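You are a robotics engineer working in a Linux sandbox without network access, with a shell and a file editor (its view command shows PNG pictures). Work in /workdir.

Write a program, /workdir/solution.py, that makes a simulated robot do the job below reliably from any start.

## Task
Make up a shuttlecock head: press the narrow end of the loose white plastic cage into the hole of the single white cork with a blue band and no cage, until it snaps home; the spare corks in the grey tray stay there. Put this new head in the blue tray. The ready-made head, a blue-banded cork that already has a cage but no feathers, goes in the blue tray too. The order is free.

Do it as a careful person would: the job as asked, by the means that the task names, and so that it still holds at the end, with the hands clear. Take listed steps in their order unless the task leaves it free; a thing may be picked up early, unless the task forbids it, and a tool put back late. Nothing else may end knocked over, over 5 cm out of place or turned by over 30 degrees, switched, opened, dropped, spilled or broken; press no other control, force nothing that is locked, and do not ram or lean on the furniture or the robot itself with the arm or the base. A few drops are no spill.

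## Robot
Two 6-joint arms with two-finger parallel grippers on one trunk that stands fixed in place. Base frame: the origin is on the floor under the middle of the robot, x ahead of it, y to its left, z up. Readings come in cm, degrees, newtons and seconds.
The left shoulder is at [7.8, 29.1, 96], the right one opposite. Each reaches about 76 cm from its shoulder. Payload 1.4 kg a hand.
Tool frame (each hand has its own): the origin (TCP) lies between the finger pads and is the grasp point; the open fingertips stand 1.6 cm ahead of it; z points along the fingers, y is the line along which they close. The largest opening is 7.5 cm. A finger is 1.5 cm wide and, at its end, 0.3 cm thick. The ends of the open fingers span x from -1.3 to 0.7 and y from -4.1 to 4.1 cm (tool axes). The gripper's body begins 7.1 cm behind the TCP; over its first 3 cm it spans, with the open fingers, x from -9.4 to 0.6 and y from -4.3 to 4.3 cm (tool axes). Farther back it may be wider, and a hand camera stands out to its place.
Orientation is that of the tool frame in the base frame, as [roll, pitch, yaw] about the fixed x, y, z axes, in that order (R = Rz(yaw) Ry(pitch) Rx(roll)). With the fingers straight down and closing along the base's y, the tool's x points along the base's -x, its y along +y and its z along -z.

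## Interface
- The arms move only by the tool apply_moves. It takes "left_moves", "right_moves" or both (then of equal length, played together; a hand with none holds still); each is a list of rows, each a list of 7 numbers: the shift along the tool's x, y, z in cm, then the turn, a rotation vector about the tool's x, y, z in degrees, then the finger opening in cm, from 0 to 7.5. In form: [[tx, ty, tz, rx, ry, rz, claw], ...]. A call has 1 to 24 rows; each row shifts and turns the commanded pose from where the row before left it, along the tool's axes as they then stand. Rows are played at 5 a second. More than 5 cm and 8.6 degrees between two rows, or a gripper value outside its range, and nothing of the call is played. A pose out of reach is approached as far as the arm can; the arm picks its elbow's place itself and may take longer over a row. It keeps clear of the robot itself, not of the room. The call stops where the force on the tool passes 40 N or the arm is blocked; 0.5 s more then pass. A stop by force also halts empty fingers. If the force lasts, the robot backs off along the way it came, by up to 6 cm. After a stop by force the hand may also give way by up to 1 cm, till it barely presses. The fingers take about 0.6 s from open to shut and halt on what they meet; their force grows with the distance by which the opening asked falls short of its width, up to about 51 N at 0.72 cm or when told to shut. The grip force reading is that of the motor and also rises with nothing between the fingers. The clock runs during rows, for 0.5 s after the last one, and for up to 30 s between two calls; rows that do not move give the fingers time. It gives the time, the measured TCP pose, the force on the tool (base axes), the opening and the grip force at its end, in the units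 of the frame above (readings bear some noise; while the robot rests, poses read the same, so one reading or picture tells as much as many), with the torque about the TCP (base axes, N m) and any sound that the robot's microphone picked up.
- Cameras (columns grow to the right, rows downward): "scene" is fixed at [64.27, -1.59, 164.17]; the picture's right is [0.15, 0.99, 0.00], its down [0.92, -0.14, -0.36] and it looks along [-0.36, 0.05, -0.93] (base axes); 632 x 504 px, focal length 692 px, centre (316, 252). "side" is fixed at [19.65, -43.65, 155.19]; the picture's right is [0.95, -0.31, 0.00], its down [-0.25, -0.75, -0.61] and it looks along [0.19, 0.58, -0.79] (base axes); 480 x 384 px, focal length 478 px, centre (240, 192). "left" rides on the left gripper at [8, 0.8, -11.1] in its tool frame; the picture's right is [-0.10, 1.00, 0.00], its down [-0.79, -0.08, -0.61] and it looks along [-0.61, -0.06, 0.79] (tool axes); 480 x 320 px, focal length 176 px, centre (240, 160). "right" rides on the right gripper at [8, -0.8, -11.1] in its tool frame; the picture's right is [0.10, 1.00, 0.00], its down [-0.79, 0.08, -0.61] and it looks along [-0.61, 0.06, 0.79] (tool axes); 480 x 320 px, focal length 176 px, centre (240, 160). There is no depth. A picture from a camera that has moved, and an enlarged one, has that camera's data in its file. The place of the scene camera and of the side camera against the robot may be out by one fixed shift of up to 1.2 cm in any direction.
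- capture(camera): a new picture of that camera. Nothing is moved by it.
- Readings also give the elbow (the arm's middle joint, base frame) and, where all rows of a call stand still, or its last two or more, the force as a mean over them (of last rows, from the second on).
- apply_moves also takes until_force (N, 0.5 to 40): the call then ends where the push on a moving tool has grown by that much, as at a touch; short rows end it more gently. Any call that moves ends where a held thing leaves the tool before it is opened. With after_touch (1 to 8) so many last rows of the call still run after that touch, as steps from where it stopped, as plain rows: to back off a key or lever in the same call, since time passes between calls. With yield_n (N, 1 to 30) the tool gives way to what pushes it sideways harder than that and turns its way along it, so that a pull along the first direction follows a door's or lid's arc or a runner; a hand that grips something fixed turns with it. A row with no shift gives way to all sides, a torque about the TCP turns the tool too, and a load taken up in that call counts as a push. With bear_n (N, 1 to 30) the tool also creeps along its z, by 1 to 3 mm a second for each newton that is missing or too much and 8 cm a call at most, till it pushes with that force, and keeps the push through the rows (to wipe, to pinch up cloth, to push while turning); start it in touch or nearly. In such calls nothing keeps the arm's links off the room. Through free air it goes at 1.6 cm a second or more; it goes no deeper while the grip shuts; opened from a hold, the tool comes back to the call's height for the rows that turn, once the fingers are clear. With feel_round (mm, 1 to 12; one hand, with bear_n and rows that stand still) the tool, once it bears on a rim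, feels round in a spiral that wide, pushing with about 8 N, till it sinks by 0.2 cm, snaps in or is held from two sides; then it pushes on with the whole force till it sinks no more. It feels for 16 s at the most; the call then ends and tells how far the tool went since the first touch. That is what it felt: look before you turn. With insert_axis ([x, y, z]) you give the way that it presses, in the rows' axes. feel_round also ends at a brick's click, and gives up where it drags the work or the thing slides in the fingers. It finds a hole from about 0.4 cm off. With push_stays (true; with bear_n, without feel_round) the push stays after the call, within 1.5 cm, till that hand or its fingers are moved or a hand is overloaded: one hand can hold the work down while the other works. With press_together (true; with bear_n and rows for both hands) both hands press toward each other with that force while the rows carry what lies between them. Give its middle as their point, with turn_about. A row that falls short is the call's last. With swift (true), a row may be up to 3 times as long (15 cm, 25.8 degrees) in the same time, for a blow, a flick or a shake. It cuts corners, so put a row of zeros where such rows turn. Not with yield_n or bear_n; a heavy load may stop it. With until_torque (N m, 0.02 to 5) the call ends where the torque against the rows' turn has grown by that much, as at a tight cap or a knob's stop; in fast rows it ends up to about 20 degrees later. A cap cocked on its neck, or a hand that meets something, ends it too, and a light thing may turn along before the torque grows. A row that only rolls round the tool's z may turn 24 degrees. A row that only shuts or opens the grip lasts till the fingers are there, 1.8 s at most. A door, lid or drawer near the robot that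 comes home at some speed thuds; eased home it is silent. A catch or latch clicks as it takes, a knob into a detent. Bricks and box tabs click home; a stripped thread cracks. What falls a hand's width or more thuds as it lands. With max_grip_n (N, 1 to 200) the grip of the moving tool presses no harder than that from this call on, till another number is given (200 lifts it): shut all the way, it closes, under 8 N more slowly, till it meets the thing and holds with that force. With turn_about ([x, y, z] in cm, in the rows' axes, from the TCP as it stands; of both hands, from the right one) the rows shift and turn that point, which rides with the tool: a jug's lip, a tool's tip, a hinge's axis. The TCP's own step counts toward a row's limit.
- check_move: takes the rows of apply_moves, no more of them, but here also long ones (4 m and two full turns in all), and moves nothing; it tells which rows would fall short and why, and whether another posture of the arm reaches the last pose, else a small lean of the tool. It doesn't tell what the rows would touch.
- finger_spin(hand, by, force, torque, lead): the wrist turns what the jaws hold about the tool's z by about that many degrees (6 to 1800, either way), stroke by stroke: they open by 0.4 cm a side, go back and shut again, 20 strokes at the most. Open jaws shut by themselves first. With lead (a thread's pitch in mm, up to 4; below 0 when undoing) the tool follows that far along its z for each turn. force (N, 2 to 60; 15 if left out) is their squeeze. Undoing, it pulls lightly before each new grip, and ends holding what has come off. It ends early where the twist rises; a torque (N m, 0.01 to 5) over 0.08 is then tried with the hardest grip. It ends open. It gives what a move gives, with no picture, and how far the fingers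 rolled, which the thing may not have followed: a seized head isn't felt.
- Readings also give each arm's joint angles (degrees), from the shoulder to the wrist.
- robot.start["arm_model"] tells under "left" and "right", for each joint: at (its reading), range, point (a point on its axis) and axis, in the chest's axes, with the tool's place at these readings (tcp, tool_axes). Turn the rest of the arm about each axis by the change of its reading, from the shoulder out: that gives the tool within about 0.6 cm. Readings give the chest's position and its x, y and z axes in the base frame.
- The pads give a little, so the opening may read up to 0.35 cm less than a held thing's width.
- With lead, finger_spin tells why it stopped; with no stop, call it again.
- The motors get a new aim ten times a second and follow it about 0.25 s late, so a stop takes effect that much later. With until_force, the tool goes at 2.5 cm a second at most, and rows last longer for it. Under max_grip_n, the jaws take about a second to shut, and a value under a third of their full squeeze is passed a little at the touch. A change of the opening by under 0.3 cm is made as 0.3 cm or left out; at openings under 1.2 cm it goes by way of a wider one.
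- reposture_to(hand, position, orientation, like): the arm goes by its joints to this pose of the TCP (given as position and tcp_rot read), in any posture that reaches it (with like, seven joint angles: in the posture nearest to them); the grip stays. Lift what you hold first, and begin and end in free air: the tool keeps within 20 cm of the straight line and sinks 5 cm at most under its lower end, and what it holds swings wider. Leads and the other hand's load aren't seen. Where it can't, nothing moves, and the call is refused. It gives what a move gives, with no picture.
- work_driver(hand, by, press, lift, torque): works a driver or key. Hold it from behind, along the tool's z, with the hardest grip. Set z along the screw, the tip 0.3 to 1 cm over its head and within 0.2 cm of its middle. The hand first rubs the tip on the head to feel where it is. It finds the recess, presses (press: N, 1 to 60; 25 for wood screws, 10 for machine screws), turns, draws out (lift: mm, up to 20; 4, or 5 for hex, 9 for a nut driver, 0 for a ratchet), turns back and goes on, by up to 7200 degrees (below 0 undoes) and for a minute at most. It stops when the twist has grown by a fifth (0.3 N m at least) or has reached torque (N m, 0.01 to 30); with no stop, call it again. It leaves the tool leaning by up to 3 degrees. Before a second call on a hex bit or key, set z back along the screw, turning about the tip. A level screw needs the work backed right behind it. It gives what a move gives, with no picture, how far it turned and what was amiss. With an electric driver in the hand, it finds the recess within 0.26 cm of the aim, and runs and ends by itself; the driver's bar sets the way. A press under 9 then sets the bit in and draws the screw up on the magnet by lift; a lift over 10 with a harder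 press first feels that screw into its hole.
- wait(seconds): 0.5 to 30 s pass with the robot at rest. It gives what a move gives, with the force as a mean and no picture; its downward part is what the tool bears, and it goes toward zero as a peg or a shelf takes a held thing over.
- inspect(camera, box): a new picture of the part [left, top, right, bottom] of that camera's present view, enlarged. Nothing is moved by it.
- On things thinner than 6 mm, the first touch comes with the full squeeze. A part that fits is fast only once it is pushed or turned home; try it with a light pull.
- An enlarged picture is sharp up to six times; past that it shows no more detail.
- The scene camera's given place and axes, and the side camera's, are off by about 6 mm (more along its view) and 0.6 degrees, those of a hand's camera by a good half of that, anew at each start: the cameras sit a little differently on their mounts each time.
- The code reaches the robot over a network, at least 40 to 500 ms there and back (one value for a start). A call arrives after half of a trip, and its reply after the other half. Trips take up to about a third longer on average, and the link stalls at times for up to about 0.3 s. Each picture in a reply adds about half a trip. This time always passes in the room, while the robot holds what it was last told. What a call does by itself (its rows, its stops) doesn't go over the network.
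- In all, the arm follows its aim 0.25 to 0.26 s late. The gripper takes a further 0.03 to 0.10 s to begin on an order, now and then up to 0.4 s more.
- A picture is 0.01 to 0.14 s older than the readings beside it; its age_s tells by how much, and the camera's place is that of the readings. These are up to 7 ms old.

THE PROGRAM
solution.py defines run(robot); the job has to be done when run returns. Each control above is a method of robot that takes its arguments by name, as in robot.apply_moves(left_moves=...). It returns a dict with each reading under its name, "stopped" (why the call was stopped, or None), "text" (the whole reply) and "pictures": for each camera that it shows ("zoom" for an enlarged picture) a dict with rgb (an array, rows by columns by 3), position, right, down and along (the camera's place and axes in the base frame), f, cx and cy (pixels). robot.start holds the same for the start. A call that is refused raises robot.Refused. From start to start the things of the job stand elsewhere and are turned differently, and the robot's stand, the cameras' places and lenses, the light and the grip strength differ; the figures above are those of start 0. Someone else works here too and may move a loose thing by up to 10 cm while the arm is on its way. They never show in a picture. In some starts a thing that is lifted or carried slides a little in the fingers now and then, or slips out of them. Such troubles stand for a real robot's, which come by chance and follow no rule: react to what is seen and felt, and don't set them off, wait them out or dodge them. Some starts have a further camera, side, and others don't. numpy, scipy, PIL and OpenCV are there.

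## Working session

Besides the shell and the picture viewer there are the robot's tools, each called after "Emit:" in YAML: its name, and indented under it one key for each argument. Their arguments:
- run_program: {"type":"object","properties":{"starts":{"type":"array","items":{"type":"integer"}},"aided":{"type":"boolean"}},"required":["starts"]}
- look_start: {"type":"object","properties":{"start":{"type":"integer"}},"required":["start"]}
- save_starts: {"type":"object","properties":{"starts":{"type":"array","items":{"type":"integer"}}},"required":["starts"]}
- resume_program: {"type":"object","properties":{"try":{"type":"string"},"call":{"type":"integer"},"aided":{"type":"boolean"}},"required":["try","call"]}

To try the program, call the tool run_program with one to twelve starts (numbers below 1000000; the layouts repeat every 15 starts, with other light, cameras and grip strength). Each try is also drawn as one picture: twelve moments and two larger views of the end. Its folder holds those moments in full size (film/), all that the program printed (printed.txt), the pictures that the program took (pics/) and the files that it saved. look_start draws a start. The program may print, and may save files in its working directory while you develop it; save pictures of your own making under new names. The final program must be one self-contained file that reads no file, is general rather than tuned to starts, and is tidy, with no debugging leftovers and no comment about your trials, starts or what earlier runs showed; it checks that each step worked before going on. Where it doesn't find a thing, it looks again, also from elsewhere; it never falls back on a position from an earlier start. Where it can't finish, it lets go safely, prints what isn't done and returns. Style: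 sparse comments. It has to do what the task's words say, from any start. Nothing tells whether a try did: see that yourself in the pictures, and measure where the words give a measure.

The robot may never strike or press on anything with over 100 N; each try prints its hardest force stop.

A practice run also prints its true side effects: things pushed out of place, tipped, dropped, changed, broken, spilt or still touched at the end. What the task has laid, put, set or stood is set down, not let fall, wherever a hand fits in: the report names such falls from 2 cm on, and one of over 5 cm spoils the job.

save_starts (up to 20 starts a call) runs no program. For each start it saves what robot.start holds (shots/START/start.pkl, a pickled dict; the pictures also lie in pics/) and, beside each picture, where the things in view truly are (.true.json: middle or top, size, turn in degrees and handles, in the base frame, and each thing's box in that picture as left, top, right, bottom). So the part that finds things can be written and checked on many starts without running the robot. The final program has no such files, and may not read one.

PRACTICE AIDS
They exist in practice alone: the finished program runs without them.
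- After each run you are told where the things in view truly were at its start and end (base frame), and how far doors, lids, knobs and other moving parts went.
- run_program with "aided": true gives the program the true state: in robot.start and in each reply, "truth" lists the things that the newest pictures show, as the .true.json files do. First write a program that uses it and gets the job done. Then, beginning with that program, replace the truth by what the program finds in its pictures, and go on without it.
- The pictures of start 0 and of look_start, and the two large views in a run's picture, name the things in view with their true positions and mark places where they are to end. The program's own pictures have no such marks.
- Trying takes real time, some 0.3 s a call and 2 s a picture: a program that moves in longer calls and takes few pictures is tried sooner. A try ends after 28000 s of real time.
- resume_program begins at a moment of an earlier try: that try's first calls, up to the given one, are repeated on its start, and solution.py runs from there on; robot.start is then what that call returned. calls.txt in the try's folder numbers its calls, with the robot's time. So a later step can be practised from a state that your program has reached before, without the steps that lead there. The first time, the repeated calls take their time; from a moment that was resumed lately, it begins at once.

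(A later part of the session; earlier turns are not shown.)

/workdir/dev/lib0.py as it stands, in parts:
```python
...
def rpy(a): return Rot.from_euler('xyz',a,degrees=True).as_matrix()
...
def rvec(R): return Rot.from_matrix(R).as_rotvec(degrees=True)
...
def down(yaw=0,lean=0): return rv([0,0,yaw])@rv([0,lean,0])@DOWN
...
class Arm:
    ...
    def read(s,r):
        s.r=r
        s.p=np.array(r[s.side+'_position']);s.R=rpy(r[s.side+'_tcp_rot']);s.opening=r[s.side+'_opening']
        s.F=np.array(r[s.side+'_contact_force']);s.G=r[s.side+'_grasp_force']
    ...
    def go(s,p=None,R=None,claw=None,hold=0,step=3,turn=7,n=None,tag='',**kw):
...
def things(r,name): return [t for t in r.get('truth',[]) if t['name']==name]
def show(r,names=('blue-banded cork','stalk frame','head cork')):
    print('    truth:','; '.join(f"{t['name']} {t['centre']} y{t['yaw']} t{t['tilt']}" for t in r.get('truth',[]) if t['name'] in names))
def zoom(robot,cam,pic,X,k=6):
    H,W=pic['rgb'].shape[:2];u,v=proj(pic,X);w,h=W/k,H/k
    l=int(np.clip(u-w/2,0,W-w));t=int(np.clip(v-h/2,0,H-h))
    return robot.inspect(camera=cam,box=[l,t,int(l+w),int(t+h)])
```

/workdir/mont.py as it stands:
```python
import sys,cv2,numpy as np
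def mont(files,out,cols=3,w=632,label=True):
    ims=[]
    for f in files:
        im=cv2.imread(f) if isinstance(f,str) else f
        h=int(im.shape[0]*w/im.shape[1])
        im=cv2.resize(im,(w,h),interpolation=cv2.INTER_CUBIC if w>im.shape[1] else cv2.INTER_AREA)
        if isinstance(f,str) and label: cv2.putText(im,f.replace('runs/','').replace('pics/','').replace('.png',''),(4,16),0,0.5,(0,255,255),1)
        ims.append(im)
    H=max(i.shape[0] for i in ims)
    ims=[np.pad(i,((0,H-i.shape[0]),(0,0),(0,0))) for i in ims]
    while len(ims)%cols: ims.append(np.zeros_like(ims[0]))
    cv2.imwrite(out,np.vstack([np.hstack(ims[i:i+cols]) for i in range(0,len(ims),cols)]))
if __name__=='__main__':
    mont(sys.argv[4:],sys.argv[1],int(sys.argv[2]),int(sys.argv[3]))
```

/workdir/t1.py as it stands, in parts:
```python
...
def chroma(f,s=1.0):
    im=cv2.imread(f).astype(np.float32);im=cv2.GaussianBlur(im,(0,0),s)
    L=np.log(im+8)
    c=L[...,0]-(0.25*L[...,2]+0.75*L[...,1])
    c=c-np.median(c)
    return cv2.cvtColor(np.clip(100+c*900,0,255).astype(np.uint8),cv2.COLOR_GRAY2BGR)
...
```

View /workdir/v/a.png

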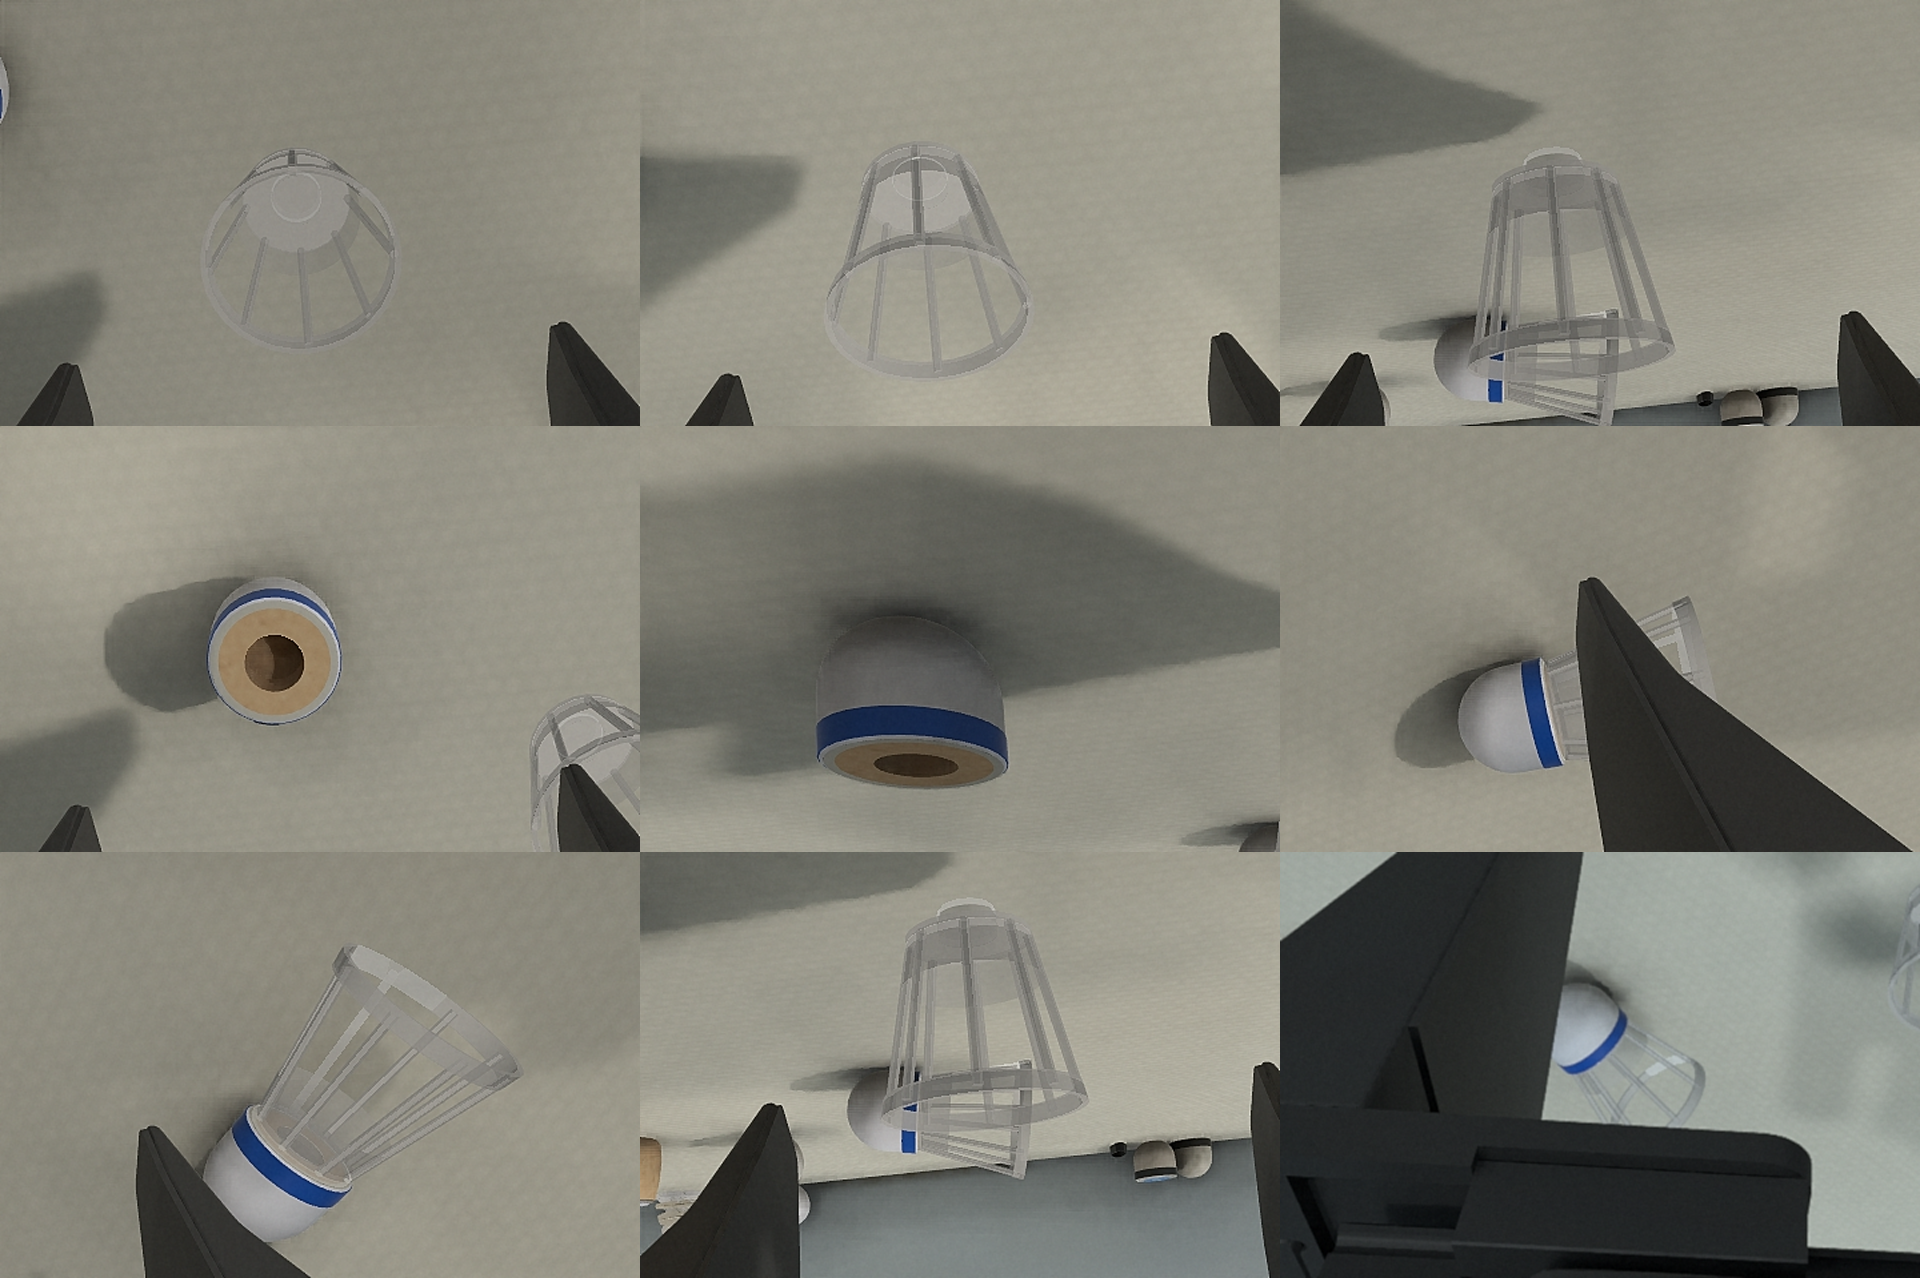

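```bash
cd /workdir; cat > dev/kin.py <<'E'
class Chain:
    """Kinematics of one arm in the base frame."""

    def __init__(self, start, side):
        m = start["arm_model"][side]
        axes, origin = np.array(start["chest axes"], float).T, np.array(start["chest position"], float)
        self.used = [i for i, (lo, hi) in enumerate(m["range"]) if hi > lo]
        self.q0 = np.array(m["at"], float)[self.used]
        self.lo, self.hi = np.array(m["range"], float)[self.used].T
        self.points = np.array(m["point"], float)[self.used] @ axes.T + origin
        self.axes = np.array([unit(a) for a in np.array(m["axis"], float)[self.used] @ axes.T])
        self.p0 = axes @ np.array(m["tcp"], float) + origin
        self.R0 = Rot.from_matrix(axes @ np.array(m["tool_axes"], float).T).as_matrix()

    def forward(self, q):
        R, t, points, axes = np.eye(3), np.zeros(3), [], []
        for a, c, d in zip(self.axes, self.points, q - self.q0):
            points.append(R @ c + t)
            axes.append(R @ a)
            R = R @ turn(a * d)
            t = points[-1] - R @ c
        p, points, axes = R @ self.p0 + t, np.array(points), np.array(axes)
        J = np.vstack([np.radians(np.cross(axes, p - points)).T, axes.T])
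        return p, R @ self.R0, J, points

    def inverse(self, p, R, q):
        """Joint angles near q for a pose, and how far they stay from their ends (negative: out of reach)."""
        q = np.array(q, float)
        for _ in range(40):
            p1, R1, J, _ = self.forward(q)
            e = np.r_[p - p1, turn_of(R @ R1.T)]
            if np.abs(e).max() < 0.01:
                return q, float(min((q - self.lo).min(), (self.hi - q).min(), q[2] - 18))
            step = np.linalg.solve(J.T @ J + 1e-4 * np.eye(len(q)), J.T @ e)
            q += step * min(1, 25 / np.abs(step).max())
            q[2] = max(q[2], 1.0)
        return q, -99.0
E
cat > dev/util.py <<'E'
def unit(v):
    v = np.asarray(v, float)
    return v / max(np.linalg.norm(v), 1e-9)


def turn(v):
    """Rotation matrix of a rotation vector in degrees."""
    return cv2.Rodrigues(np.radians(np.asarray(v, float)))[0]


def turn_of(R):
    return Rot.from_matrix(R).as_rotvec(degrees=True)
E
cat > t2.py <<'E'
exec(open('dev/lib0.py').read());exec(open('dev/util.py').read());exec(open('dev/kin.py').read())
d=pickle.load(open('runs/004_start3/data.pkl','rb'))
C={s:Chain(d['start'],s) for s in('left','right')}
for e in d['D']:
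    s=e['side'];r=e['r'];q=np.array(r[s+'_joint angles'])[C[s].used]
    p,R,J,_=C[s].forward(q)
    print(s,q,p-r[s+'_position'],rvec(R@rpy(r[s+'_tcp_rot']).T))
c=C['left']
print('radial reach, yaw radial; margin by lean')
for z in (76.5,79,83,88,95):
    for lean in (0,10,20,30,40,50,60,70):
        ok=[]
        for rad in range(10,80):
            a=np.radians(-30);p=np.array([6+rad*np.cos(a),30+rad*np.sin(a),z])
            q,m=c.inverse(p,down(-30,-lean),[30,50,80,40,90,0])
            if m>4: ok.append(rad)
        print(z,lean,(min(ok),max(ok)) if ok else None,end=' | ')
    print()
E
python3 t2.py
```

```text
left [19.2 43.9 61.1 74.4 89.7 19.2] [-0.01  0.02 -0.01] [ 0.02  0.03 -0.01]
left [19.2 46.2 70.  62.9 89.7 19.2] [ 0.02 -0.03 -0.  ] [-0.08 -0.05 -0.02]
left [ 23.5  46.8  69.9  63.9  90.  -25.9] [ 0.01  0.06 -0.02] [ 0.06 -0.   -0.02]
left [16.2 43.  76.5 61.3 90.  55.6] [-0.01  0.04 -0.02] [ 0.02  0.08 -0.01]
left [ 23.7  23.8 110.6  23.2  99.7  22. ] [-0.02 -0.02 -0.01] [ 0.01  0.09 -0.11]
left [ 30.7  16.  141.8 -22.7 112.7  21.3] [ 0.04 -0.    0.02] [-0.03 -0.1   0.1 ]
left [28.6 46.4 71.9 60.5 90.3 28.5] [ 0.02 -0.02 -0.02] [-0.01  0.   -0.01]
left [ 32.6  48.2  70.2  61.4  90.1 -11.9] [ 0.01 -0.   -0.01] [-0.09 -0.01 -0.02]
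left [24.9 75.1 18.1 83.3 90.3  2.4] [-0.02  0.02 -0.03] [ 0.05 -0.03 -0.01]
left [ 28.   67.2  36.   77.5  90.1 -37.9] [ 0.04 -0.01  0.04] [-0.06 -0.08 -0.02]
right [41.  68.1 22.4 89.1 89.7 40.6] [-0.01 -0.02 -0.05] [-0.01 -0.   -0.01]
right [44.2 73.2 18.7 87.3 89.9 -0.1] [ 0.    0.04 -0.02] [ 0.07 -0.07  0.08]
right [44.3 73.8 18.7 87.1 89.9 -0.4] [-0.03 -0.05 -0.05] [-0.07  0.07 -0.12]
right [44.1 73.5 17.8 87.3 89.9 -0.8] [ 0.03  0.01 -0.01] [-0.01 -0.01 -0.02]
radial reach, yaw radial; margin by lean
76.5 0 (10, 48) | 76.5 10 (11, 53) | 76.5 20 (16, 57) | 76.5 30 (20, 61) | 76.5 40 (25, 65) | 76.5 50 (28, 69) | 76.5 60 (32, 71) | 76.5 70 (43, 74) | 
79 0 (10, 48) | 79 10 (10, 52) | 79 20 (14, 57) | 79 30 (19, 61) | 79 40 (24, 65) | 79 50 (28, 69) | 79 60 (31, 72) | 79 70 (40, 74) | 
83 0 (10, 47) | 83 10 (10, 52) | 83 20 (10, 56) | 83 30 (13, 60) | 83 40 (21, 64) | 83 50 (27, 68) | 83 60 (31, 72) | 83 70 (34, 74) | 
88 0 (10, 45) | 88 10 (10, 50) | 88 20 (10, 55) | 88 30 (10, 59) | 88 40 (11, 63) | 88 50 (16, 67) | 88 60 (28, 71) | 88 70 (33, 74) | 
95 0 (10, 40) | 95 10 (10, 47) | 95 20 (10, 52) | 95 30 (10, 56) | 95 40 (10, 61) | 95 50 (12, 65) | 95 60 (17, 69) | 95 70 (21, 73) | 
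```

```bash
cd /workdir; cat > t3.py <<'E'
exec(open('dev/lib0.py').read());exec(open('dev/util.py').read())
from scipy.optimize import least_squares
from scipy.ndimage import map_coordinates
d=pickle.load(open('runs/004_start3/data.pkl','rb'))['D']
from mont import mont
ims=[]
for i,j,box in [(5,0,(120,90,320,300)),(4,0,(120,90,320,300)),(5,1,(110,110,310,320)),(6,1,(110,90,310,300))]:
    im=d[i]['zs'][j]['rgb'][box[1]:box[3],box[0]:box[2]].astype(float)
    lo,hi=np.percentile(im,[1,99.7]);im=np.clip((im-lo)/(hi-lo)*255,0,255).astype(np.uint8)
    im=cv2.resize(im,None,fx=4.5,fy=4.5,interpolation=cv2.INTER_CUBIC)
    ims.append(im[:,:,::-1].copy())
mont(ims[:2],'v/a.png',2,900)
E
python3 t3.py
```

```text
(no output)
```

View /workdir/v/a.png

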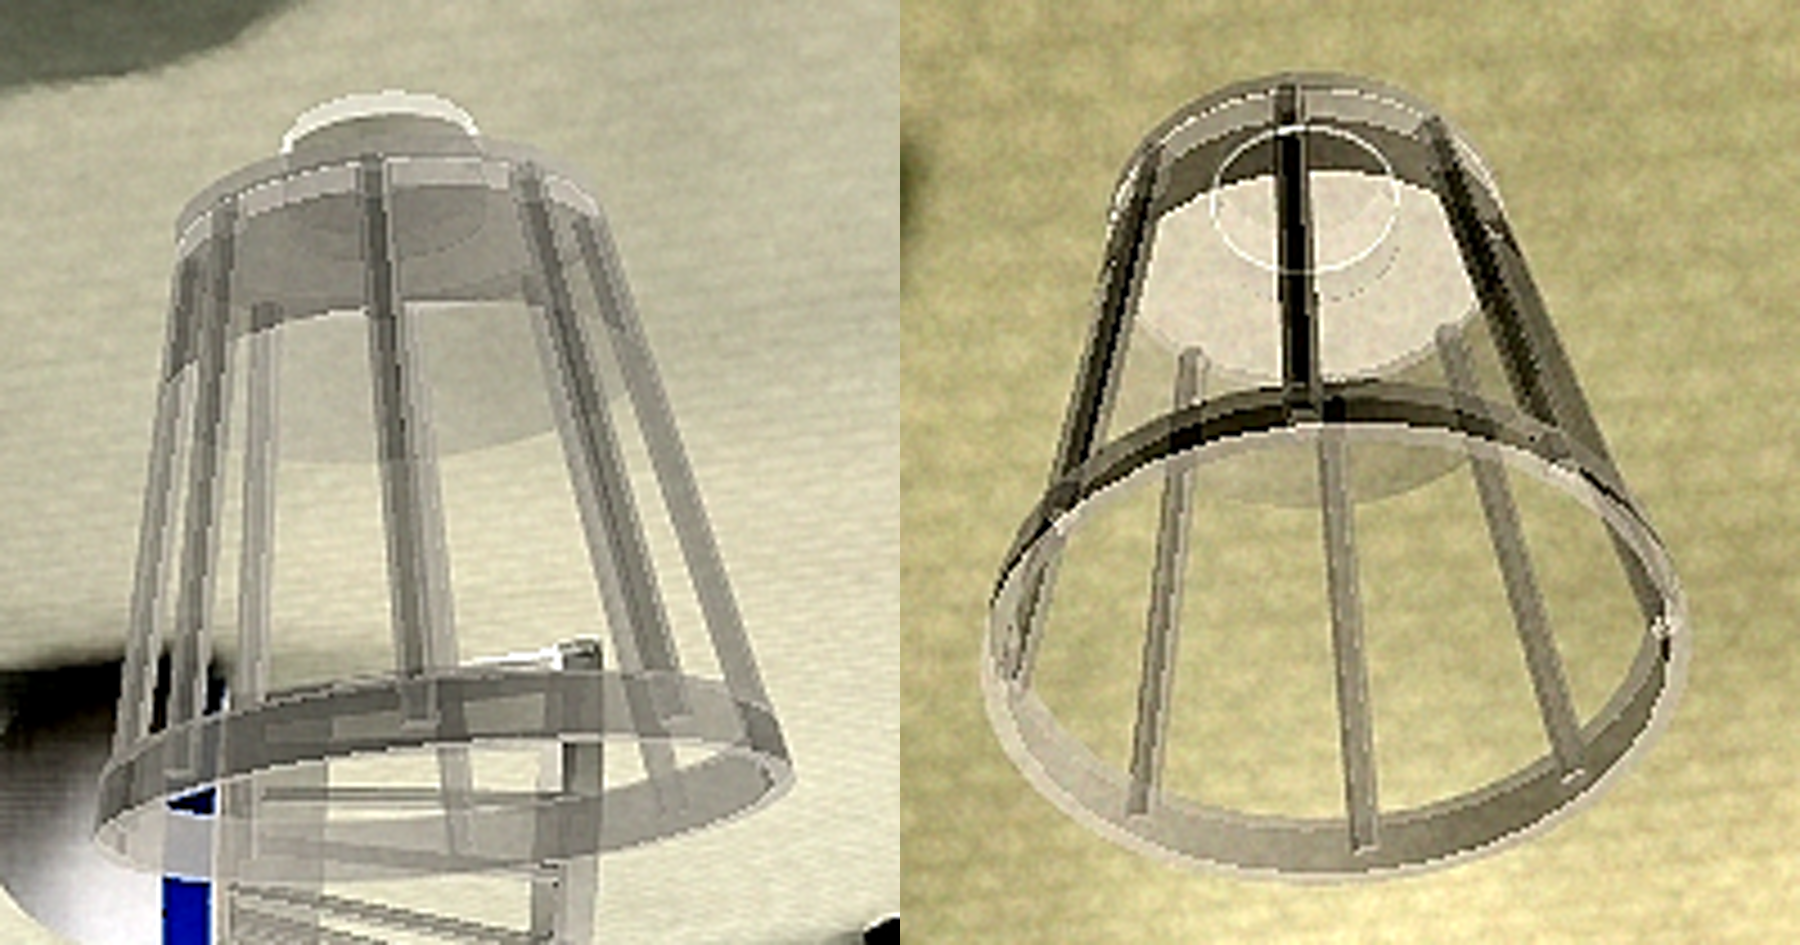

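```bash
cd /workdir; cat > dev/vis0.py <<'E'
from functools import lru_cache
G=dict(peg_r=.56,floor_z=.52,floor_r=1.24,cup_z=1.3,cup_r=1.36,ring_z=3.67,ring_r=1.85,top_r=1.92,top_z=4.0,rib_r0=1.18,rib_r1=1.85,rib_w=.14,
       w_floor=2.0,w_cup=.7,w_ring=1.5,w_rib=1.5,w_lip=.1,w_peg=1.0,
       cork_r=1.3,band_r=1.325,band0=.08,band1=.48,tan_r=1.1,hole_r=.58)
CAGE,WHITE,BLUE,TAN,HOLE=range(5)
def band(r0,z0,r1,z1,step,kind,weight=1.0):
    """Samples of a surface of revolution: points, area-weighted normals, kind."""
    length=np.hypot(r1-r0,z1-z0);m=max(1,int(np.ceil(length/step)));out=[]
    for t in (np.arange(m)+.5)/m:
        r,z=r0+t*(r1-r0),z0+t*(z1-z0);n=max(4,int(np.ceil(2*np.pi*r/step)))
        a=(np.arange(n)+7*t)*2*np.pi/n;c,s=np.cos(a),np.sin(a);o=np.ones(n);k=weight*2*np.pi*r/n/m
        out.append(np.stack([r*c,r*s,z*o,k*(z1-z0)*c,k*(z1-z0)*s,k*(r0-r1)*o,0*o,kind*o],1))
    return np.vstack(out)
def cage_model(step,g=G):
    parts=[band(0,g['floor_z']+.04,g['floor_r'],g['floor_z']+.04,step,CAGE,g['w_floor']),
           band(g['peg_r'],0,g['peg_r'],g['floor_z'],step,CAGE,g['w_peg']),
           band(0,0,g['peg_r'],0,step,CAGE,g['w_peg']),
           band(g['floor_r'],g['floor_z'],g['cup_r'],g['cup_z'],step,CAGE,g['w_cup']),
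           band(g['ring_r'],g['ring_z'],g['top_r'],g['top_z'],step,CAGE,g['w_ring']),
           band(g['top_r']-.06,g['top_z']-.1,g['top_r']+.02,g['top_z']-.1,step,CAGE,g['w_lip']*10)]
    n=int(3.3/step);t=(np.arange(n)+.5)/n
    r=g['rib_r0']+t*(g['rib_r1']-g['rib_r0']);z=g['floor_z']+t*(3.9-g['floor_z'])
    for a in np.arange(8)*np.pi/4:
        for dr,ds in ((1,0),(-1,0),(0,1),(0,-1)):
            rr=r+dr*g['rib_w']/3;ss=ds*g['rib_w']/3
            parts.append(np.stack([rr*np.cos(a)-ss*np.sin(a),rr*np.sin(a)+ss*np.cos(a),z,0*t,0*t,0*t,0*t+g['w_rib']*g['rib_w']*3.4/n/4,0*t+CAGE],1))
    return np.vstack(parts)
def cork_model(step,g=G):
    r=g['cork_r'];a=np.linspace(0,np.pi/2,7);dome=np.stack([r*np.sin(a),-2.3+r-r*np.cos(a)],1)
    parts=[band(*dome[i],*dome[i+1],step,WHITE) for i in range(6)]
    parts+=[band(r,-2.3+r,r,-g['band1'],step,WHITE),band(g['band_r'],-g['band1'],g['band_r'],-g['band0'],step,BLUE),
            band(r,-g['band0'],r,0,step,WHITE),band(r,0,g['tan_r'],0,step,WHITE),band(g['tan_r'],0,g['hole_r'],0,step,TAN),band(g['hole_r'],0,0,0,step,HOLE)]
    return np.vstack(parts)
def camera_axes(pic):
    return Rot.from_matrix(np.array([pic['right'],pic['down'],pic['along']],float)).as_matrix()
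class View:
    def __init__(s,pic,X,half,n,blur=.9):
        s.eye=np.array(pic['position'],float);d=np.asarray(X)-s.eye;s.dist=np.linalg.norm(d);a=d/s.dist
        A=camera_axes(pic);r=unit(np.cross(A[1],a));s.A=np.array([r,np.cross(a,r),a]);s.n=n;s.f=s.dist*n/(2*half);s.blur=blur;s.step=2*half/n
        K=np.array([[pic['f'],0,pic['cx']-.5],[0,pic['f'],pic['cy']-.5],[0,0,1]])
        k=int(np.clip(np.ceil(pic['f']/s.f/max(A[2]@a,.3)),1,6));c=(n*k-1)/2
        H=K@A@s.A.T@np.array([[1/(s.f*k),0,-c/(s.f*k)],[0,1/(s.f*k),-c/(s.f*k)],[0,0,1]])
        im=cv2.warpPerspective(pic['rgb'].astype(np.float32),H,(n*k,n*k),flags=cv2.INTER_LINEAR|cv2.WARP_INVERSE_MAP)
        im=cv2.resize(im,(n,n),interpolation=cv2.INTER_AREA)
        lum=im.mean(2);ok=lum>.5*np.percentile(lum,80)
        tint=np.median(im[ok]/lum[ok,None],0);level=np.median(lum[ok])
        im=im/tint/level;s.raw=im
        im=cv2.GaussianBlur(im,(0,0),blur);s.lum=im.mean(2)
        s.chroma=(im[...,2]-.25*im[...,0]-.75*im[...,1])/np.maximum(s.lum,.4)
    def pixels(s,X):
        d=(X-s.eye)@s.A.T
        return d[...,:2]/d[...,2:]*s.f+(s.n-1)/2
    def render(s,model,p,R):
        X=model[:,:3]@R.T+p-s.eye;d=X@s.A.T;n=s.n
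        facing=-np.einsum('ij,ij->i',model[:,3:6]@R.T,X)/d[:,2]
        kind=model[:,7].astype(int)
        w=(np.where(kind==CAGE,np.abs(facing),np.maximum(facing,0))+model[:,6])*(s.f/d[:,2])**2
        uv=np.clip(d[:,:2]/d[:,2:]*s.f+(n+1)/2,0,n+.999);ij=uv.astype(int);fu,fv=(uv-ij).T
        at=(ij[:,1]*(n+2)+ij[:,0])*5+kind
        out=np.bincount(np.r_[at,at+5,at+5*(n+2),at+5*(n+3)],np.r_[w*(1-fu)*(1-fv),w*fu*(1-fv),w*(1-fu)*fv,w*fu*fv],5*(n+2)**2)
        out=out.reshape(n+2,n+2,5)[1:-1,1:-1].astype(np.float32)
        out[...,CAGE]=1-np.exp(-out[...,CAGE])
        return cv2.GaussianBlur(out,(0,0),s.blur)
E
cat > t4.py <<'E'
exec(open('dev/lib0.py').read());exec(open('dev/util.py').read());exec(open('dev/vis0.py').read())
from scipy.optimize import least_squares
from scipy.ndimage import center_of_mass
from mont import mont
def fitcage(pic,p,R,g=G,levels=((3.6,24),(3.4,48),(3.2,110))):
    for half,n in levels:
        v=View(pic,p+R@[0,0,2.2],half,n);M=cage_model(v.step*.7,g)
        W=(cv2.erode(v.lum,np.ones((3,3)))>.45)&(cv2.dilate(np.abs(v.chroma),np.ones((3,3)))<.13)
        def pose(x):
            R1=turn(x[3:]*25)@R;return p+R@[0,0,2.2]+x[:3]-R1@[0,0,2.2],R1
        def res(x):
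            m=v.render(M,*pose(x))[...,CAGE][W];A=np.c_[m,np.ones_like(m)];c=np.linalg.lstsq(A,v.chroma[W],rcond=None)[0];c[0]=max(c[0],.03)
            return np.r_[(A@c-v.chroma[W])/.01,x[3:]*(3 if n<50 else 0)]
        def jac(x):
            return np.stack([(res(x+e)-res(x-e))/(2*e.max()) for e in np.eye(6)*v.step*.4],1)
        o=least_squares(res,np.zeros(6),jac,max_nfev=15,loss='soft_l1');p,R=pose(o.x)
    return p,R,v,W,np.sqrt(np.mean(o.fun**2))
if __name__=='__main__':
  F=[];ims=[]
  for run in('004_start3','004_start10'):
    d=pickle.load(open(f'runs/{run}/data.pkl','rb'));c=np.array([t for t in d['truth'] if t['name']=='stalk frame' and t['tilt']<5][0]['centre'])
    for i in (0,1,2,3,4,6,7):
        pic=d['D'][i]['zs'][0]
        v=View(pic,c,5,40);m=(v.chroma>.02)&(v.lum>.6)&(v.chroma<.1);cy,cx=center_of_mass(m)
        p=c-[0,0,2]+(cx-19.5)*v.step*v.A[0]+(cy-19.5)*v.step*v.A[1]
        t=time.time();p,R,v,W,e=fitcage(pic,p,turn([0,0,0]));print(run,i,p+R@[0,0,2]-c,rvec(R),round(e,2),round(time.time()-t,1))
        m=v.render(cage_model(v.step*.7),p,R)[...,CAGE]
        ims.append(cv2.cvtColor(np.clip(np.hstack([v.chroma/.08*W,m*.8])*200+30,0,255).astype(np.uint8),cv2.COLOR_GRAY2BGR))
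        if e<.9:F.append((pic,p,R))
  pickle.dump(F,open('v/F.pkl','wb'))
  mont(ims,'v/a.png',4,400)
E
python3 t4.py
```

```text
004_start3 0 [ 0.37 -0.84 -0.01] [-3.06 -2.45 -0.43] 0.51 0.3
004_start3 1 [ 0.25 -0.6  -0.11] [-2.91 -2.65 -0.53] 0.5 0.4
004_start3 2 [ 0.11 -0.92 -0.15] [-3.66 -2.16 -1.03] 0.48 0.3
004_start3 3 [ 0.27 -0.52  0.07] [-2.41 -2.64 -0.37] 0.47 0.7
004_start3 4 [ 0.28 -0.84  0.31] [-2.28 -2.41 -1.88] 0.48 0.4
004_start3 6 [ 0.13 -1.04 -0.42] [-3.03 -1.94 -1.01] 0.43 0.4
004_start3 7 [ 0.04 -1.17 -0.48] [-3.49 -1.97 -0.81] 0.47 0.5
004_start10 0 [-0.23  0.17  0.07] [0.2  0.69 1.1 ] 0.64 0.3
004_start10 1 [-0.16  0.08  0.04] [0.3  0.66 0.59] 0.55 0.3
004_start10 2 [-0.16  0.07  0.13] [-0.06  0.87  0.25] 1.07 0.3
004_start10 3 [-0.11  0.18 -0.02] [0.58 0.76 0.65] 0.53 0.3
004_start10 4 [ 0.07  0.06 -0.32] [0.13 0.88 0.07] 0.5 0.4
004_start10 6 [-0.15 -0.    0.14] [0.7  0.79 0.58] 0.52 0.4
004_start10 7 [-0.15  0.03  0.23] [0.29 0.84 0.21] 0.61 0.4
```

View /workdir/v/a.png

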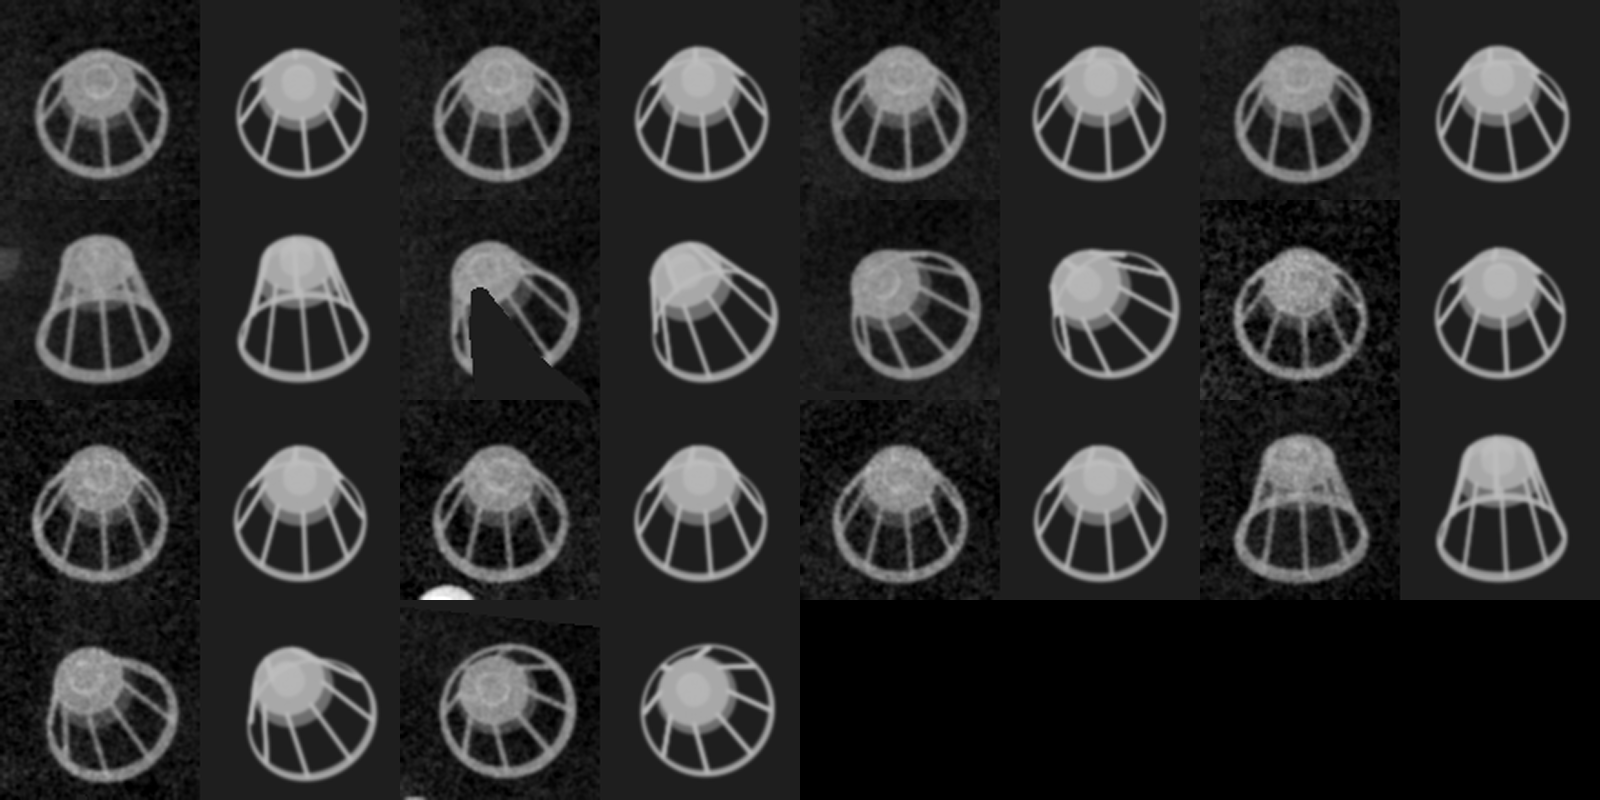

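```bash
cd /workdir; sed -n '/^def fitcage/,/^    return p,R,v,W/p' t4.py > dev/fit0.py; cat >> dev/fit0.py <<'E'
from scipy.optimize import least_squares
from scipy.ndimage import center_of_mass
def align(a,b):
    c=np.cross(a,b);return turn(unit(c)*np.degrees(np.arctan2(np.linalg.norm(c),a@b)))
def settle(A,p,R,tol=.08,n=6,**kw):
    for i in range(n):
        e=p-A.p
        if np.linalg.norm(e)<tol:break
        A.go(A.pc+.7*e,turn(.7*turn_of(R@A.R.T))@A.Rc,tag=f'settle {e}',**kw)
def tr(robot,cam='left'):
    r=robot.capture(camera=cam);show(r);return r
def seecage(robot,A,c):
    pic=robot.capture(camera=A.side)['pictures'][A.side]
    pic=zoom(robot,A.side,pic,c,3.5)['pictures']['zoom']
    v=View(pic,c,4,40);m=(v.chroma>.02)&(v.lum>.6)&(v.chroma<.1);cy,cx=center_of_mass(m)
    p=c-[0,0,2]+(cx-19.5)*v.step*v.A[0]+(cy-19.5)*v.step*v.A[1]
    p,R,v,W,e=fitcage(pic,p,np.eye(3))
    print('cage',p,rvec(R),e,'in tool: ring',A.R.T@(p+R@[0,0,3.85]-A.p),'axis',A.R.T@R[:,2])
    return p,R
E
cat > dev/e3.py <<'E'
LEAN=20;GRIP=15
def run(robot):
    s=robot.start
    L=Arm(robot,'left');Rr=Arm(robot,'right')
    cage=[t for t in things(s,'stalk frame') if t['tilt']<20][0];c=np.array(cage['centre'])
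    cork=np.array(things(s,'blue-banded cork')[0]['centre'])
    Rr.go([30,-30,98])
    R0=down(-25,-LEAN)
    L.go(c+[0,0,8],R0,hold=1)
    p,R=seecage(robot,L,c)
    Rt=align(np.array([0,0,1.]),R[:,2])@R0
    t=p+R@[0,0,3.85]+Rt@[.3,0,0]
    L.go(t+R[:,2]*1.5,Rt,claw=6)
    p,R=seecage(robot,L,p+R@[0,0,2])
    t=p+R@[0,0,3.85]+Rt@[.3,0,0]
    L.go(t);settle(L,t,Rt)
    p,R=seecage(robot,L,p+R@[0,0,2])
    L.go(claw=0,hold=6,max_grip_n=GRIP,tag='close');tr(robot)
    p,R=seecage(robot,L,p+R@[0,0,2]);inh=L.R.T@(p+R@[0,0,2]-L.p)
    L.go(L.pc+[0,0,5],tag='lift');r=tr(robot)
    p,R=seecage(robot,L,L.p+L.R@inh)
    def held(r): return np.array(min(things(r,'stalk frame'),key=lambda t:np.linalg.norm(t['centre']-L.p))['centre'])
    goal=cork+[0,0,1.15+2+.8]
    L.go(L.pc+goal-held(r)+[0,0,1]);r=tr(robot)
    for i in range(6):
        e=goal-held(r)
        if np.linalg.norm(e[:2])<.05 and i:break
        L.go(L.pc+.8*e,tag=f'servo {e}');r=tr(robot)
    zoom(robot,'left',r['pictures']['left'],cork+[0,0,2],4)
    for i in range(14):
        L.go(L.pc+[0,0,-.3],hold=2,tag='down');r=tr(robot)
        if i%2:zoom(robot,'left',r['pictures']['left'],cork+[0,0,2],4)
    L.go(L.pc+[0,0,7],tag='up');r=tr(robot)
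    zoom(robot,'left',r['pictures']['left'],L.p-[0,0,2],3)
E
cat dev/lib0.py dev/util.py dev/vis0.py dev/fit0.py dev/e3.py > solution.py
```

```text
(no output)
```

Emit:
run_program:
  starts: [3]
  aided: true

```text
start 3: the program ran to its end; ended at 53 s after 71 calls; force stops 0; side effects: frame is still touched; picture: runs/005_start3/film.png
truly, at the start (base frame, cm): blue-banded cork middle [41.6, 8.1, 76.1], turned 46.0 degrees; heads tray middle [36.7, -20.3, 76.7], turned 37.0 degrees; head cork middle [57.3, 11.1, 76.3], turned 84.0 degrees; stalk frame middle [45.0, 15.0, 77.0], turned -90.0 degrees; stalk frame middle [57.6, 13.7, 76.6], turned 84.0 degrees; clear tape roll middle [57.7, -5.2, 75.7], turned -90.0 degrees; feather middle [46.7, 43.0, 76.1], turned -140.0 degrees; feather middle [47.7, 43.1, 76.2], turned -145.0 degrees; feather middle [61.9, -22.0, 75.2], turned -98.0 degrees; feather middle [46.0, 43.3, 75.2], turned -170.0 degrees; feather middle [46.2, 45.0, 75.2], turned -172.0 degrees; feather middle [63.5, -21.7, 75.3], turned -85.0 degrees; black-banded cork middle [65.4, 5.1, 76.2], turned -31.0 degrees; feather middle [50.0, 43.8, 75.9], turned 173.0 degrees; cork band middle [66.1, 4.6, 76.4], turned -31.0 degrees; feather middle [44.1, 47.5, 76.1], turned -122.0 degrees
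truly, at the end (base frame, cm): blue-banded cork middle [37.8, 10.0, 81.9], turned 57.0 degrees; heads tray middle [36.7, -20.3, 76.7], turned 37.0 degrees; head cork middle [57.3, 11.1, 76.3], turned 84.0 degrees; stalk frame middle [40.1, 8.9, 83.3], turned -99.0 degrees; stalk frame middle [57.6, 13.7, 76.6], turned 84.0 degrees; clear tape roll middle [57.7, -5.2, 75.7], turned -90.0 degrees; black-banded cork middle [65.4, 5.1, 76.2], turned -31.0 degrees; bare cork middle [64.4, -0.5, 76.3], turned -90.0 degrees; cork band middle [66.1, 4.6, 76.4], turned -31.0 degrees; feather middle [46.7, 43.0, 76.1], turned -140.0 degrees; feather middle [47.7, 43.1, 76.2], turned -145.0 degrees; feather middle [46.0, 43.3, 75.2], turned -170.0 degrees; feather middle [50.0, 43.8, 75.9], turned 173.0 degrees; feather middle [46.2, 45.0, 75.2], turned -172.0 degrees; feather middle [50.2, 44.9, 75.7], turned -177.0 degrees; feather middle [47.7, 44.9, 76.0], turned 165.0 degrees
e-banded cork [41.9, 7.8, 76.2] y48.0 t21; head cork [57.3, 11.1, 76.3] y84.0 t81; stalk frame [42.6, 7.5, 79.1] y-85.0 t6; stalk frame [57.6, 13.7, 76.6] y84.0 t81
[42.3] left down cmd[41.11  7.31 78.71] err[ 1.67 -0.77  1.93] rot[-2.27 -3.97  0.09] F[0.2 0.5 5.8] M[-0.01, 0.02, -0.02] open 3.71 G 14.1 stop None []
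    truth: blue-banded cork [42.0, 7.8, 76.2] y49.0 t25; head cork [57.3, 11.1, 76.3] y84.0 t81; stalk frame [42.7, 7.4, 79.0] y-85.0 t10; stalk frame [57.6, 13.7, 76.6] y84.0 t81
[43.9] left down cmd[41.11  7.31 78.41] err[ 1.91 -0.91  2.12] rot[-2.52 -4.52  0.09] F[ 1.1 -0.2  5.8] M[-0.03, -0.02, -0.02] open 3.71 G 14.6 stop None []
    truth: blue-banded cork [42.0, 7.8, 76.2] y49.0 t28; head cork [57.3, 11.1, 76.3] y84.0 t81; stalk frame [42.9, 7.3, 79.0] y-85.0 t13; stalk frame [57.6, 13.7, 76.6] y84.0 t81
[45.7] left down cmd[41.11  7.31 78.11] err[ 2.07 -0.97  2.31] rot[-2.72 -4.97  0.09] F[-0.1  0.5  6.2] M[0.03, 0.02, -0.02] open 3.71 G 14.7 stop None []
    truth: blue-banded cork [41.9, 7.8, 76.2] y50.0 t31; head cork [57.3, 11.1, 76.3] y84.0 t81; stalk frame [43.0, 7.2, 78.9] y-85.0 t16; stalk frame [57.6, 13.7, 76.6] y84.0 t81
[47.3] left down cmd[41.11  7.31 77.81] err[ 2.44 -1.17  2.36] rot[-3.16 -5.76  0.14] F[-0.1  0.   5.8] M[0.03, -0.03, 0.04] open 3.71 G 14.2 stop None []
    truth: blue-banded cork [41.9, 7.8, 76.2] y51.0 t37; head cork [57.3, 11.1, 76.3] y84.0 t81; stalk frame [43.2, 7.1, 78.8] y-86.0 t23; stalk frame [57.6, 13.7, 76.6] y84.0 t81
[49.1] left down cmd[41.11  7.31 77.51] err[ 1.14 -0.37  0.85] rot[-1.05 -2.54  0.15] F[ 1.3 -0.2  1.7] M[0.0, -0.09, -0.04] open 3.7 G 14.5 stop None []
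    truth: blue-banded cork [39.0, 9.3, 76.3] y56.0 t68; head cork [57.3, 11.1, 76.3] y84.0 t81; stalk frame [41.4, 8.2, 77.8] y-94.0 t53; stalk frame [57.6, 13.7, 76.6] y84.0 t81
[50.7] left down cmd[41.11  7.31 77.21] err[ 0.76 -0.1   0.65] rot[-0.59 -1.76  0.09] F[0.2 0.6 0.9] M[0.0, -0.05, 0.05] open 3.7 G 14.1 stop None []
    truth: blue-banded cork [38.4, 9.6, 76.3] y58.0 t74; head cork [57.3, 11.1, 76.3] y84.0 t81; stalk frame [40.9, 8.5, 77.5] y-97.0 t59; stalk frame [57.6, 13.7, 76.6] y84.0 t81
[52.6] left up cmd[41.11  7.31 84.21] err[ 0.09  0.42 -0.65] rot[0.73 0.27 0.14] F[ 0.2  0.4 -2.5] M[-0.01, -0.07, 0.05] open 3.7 G 14.3 stop None []
    truth: blue-banded cork [37.8, 10.0, 81.9] y57.0 t61; head cork [57.3, 11.1, 76.3] y84.0 t81; stalk frame [40.1, 8.9, 83.3] y-99.0 t63; stalk frame [57.6, 13.7, 76.6] y84.0 t81
```

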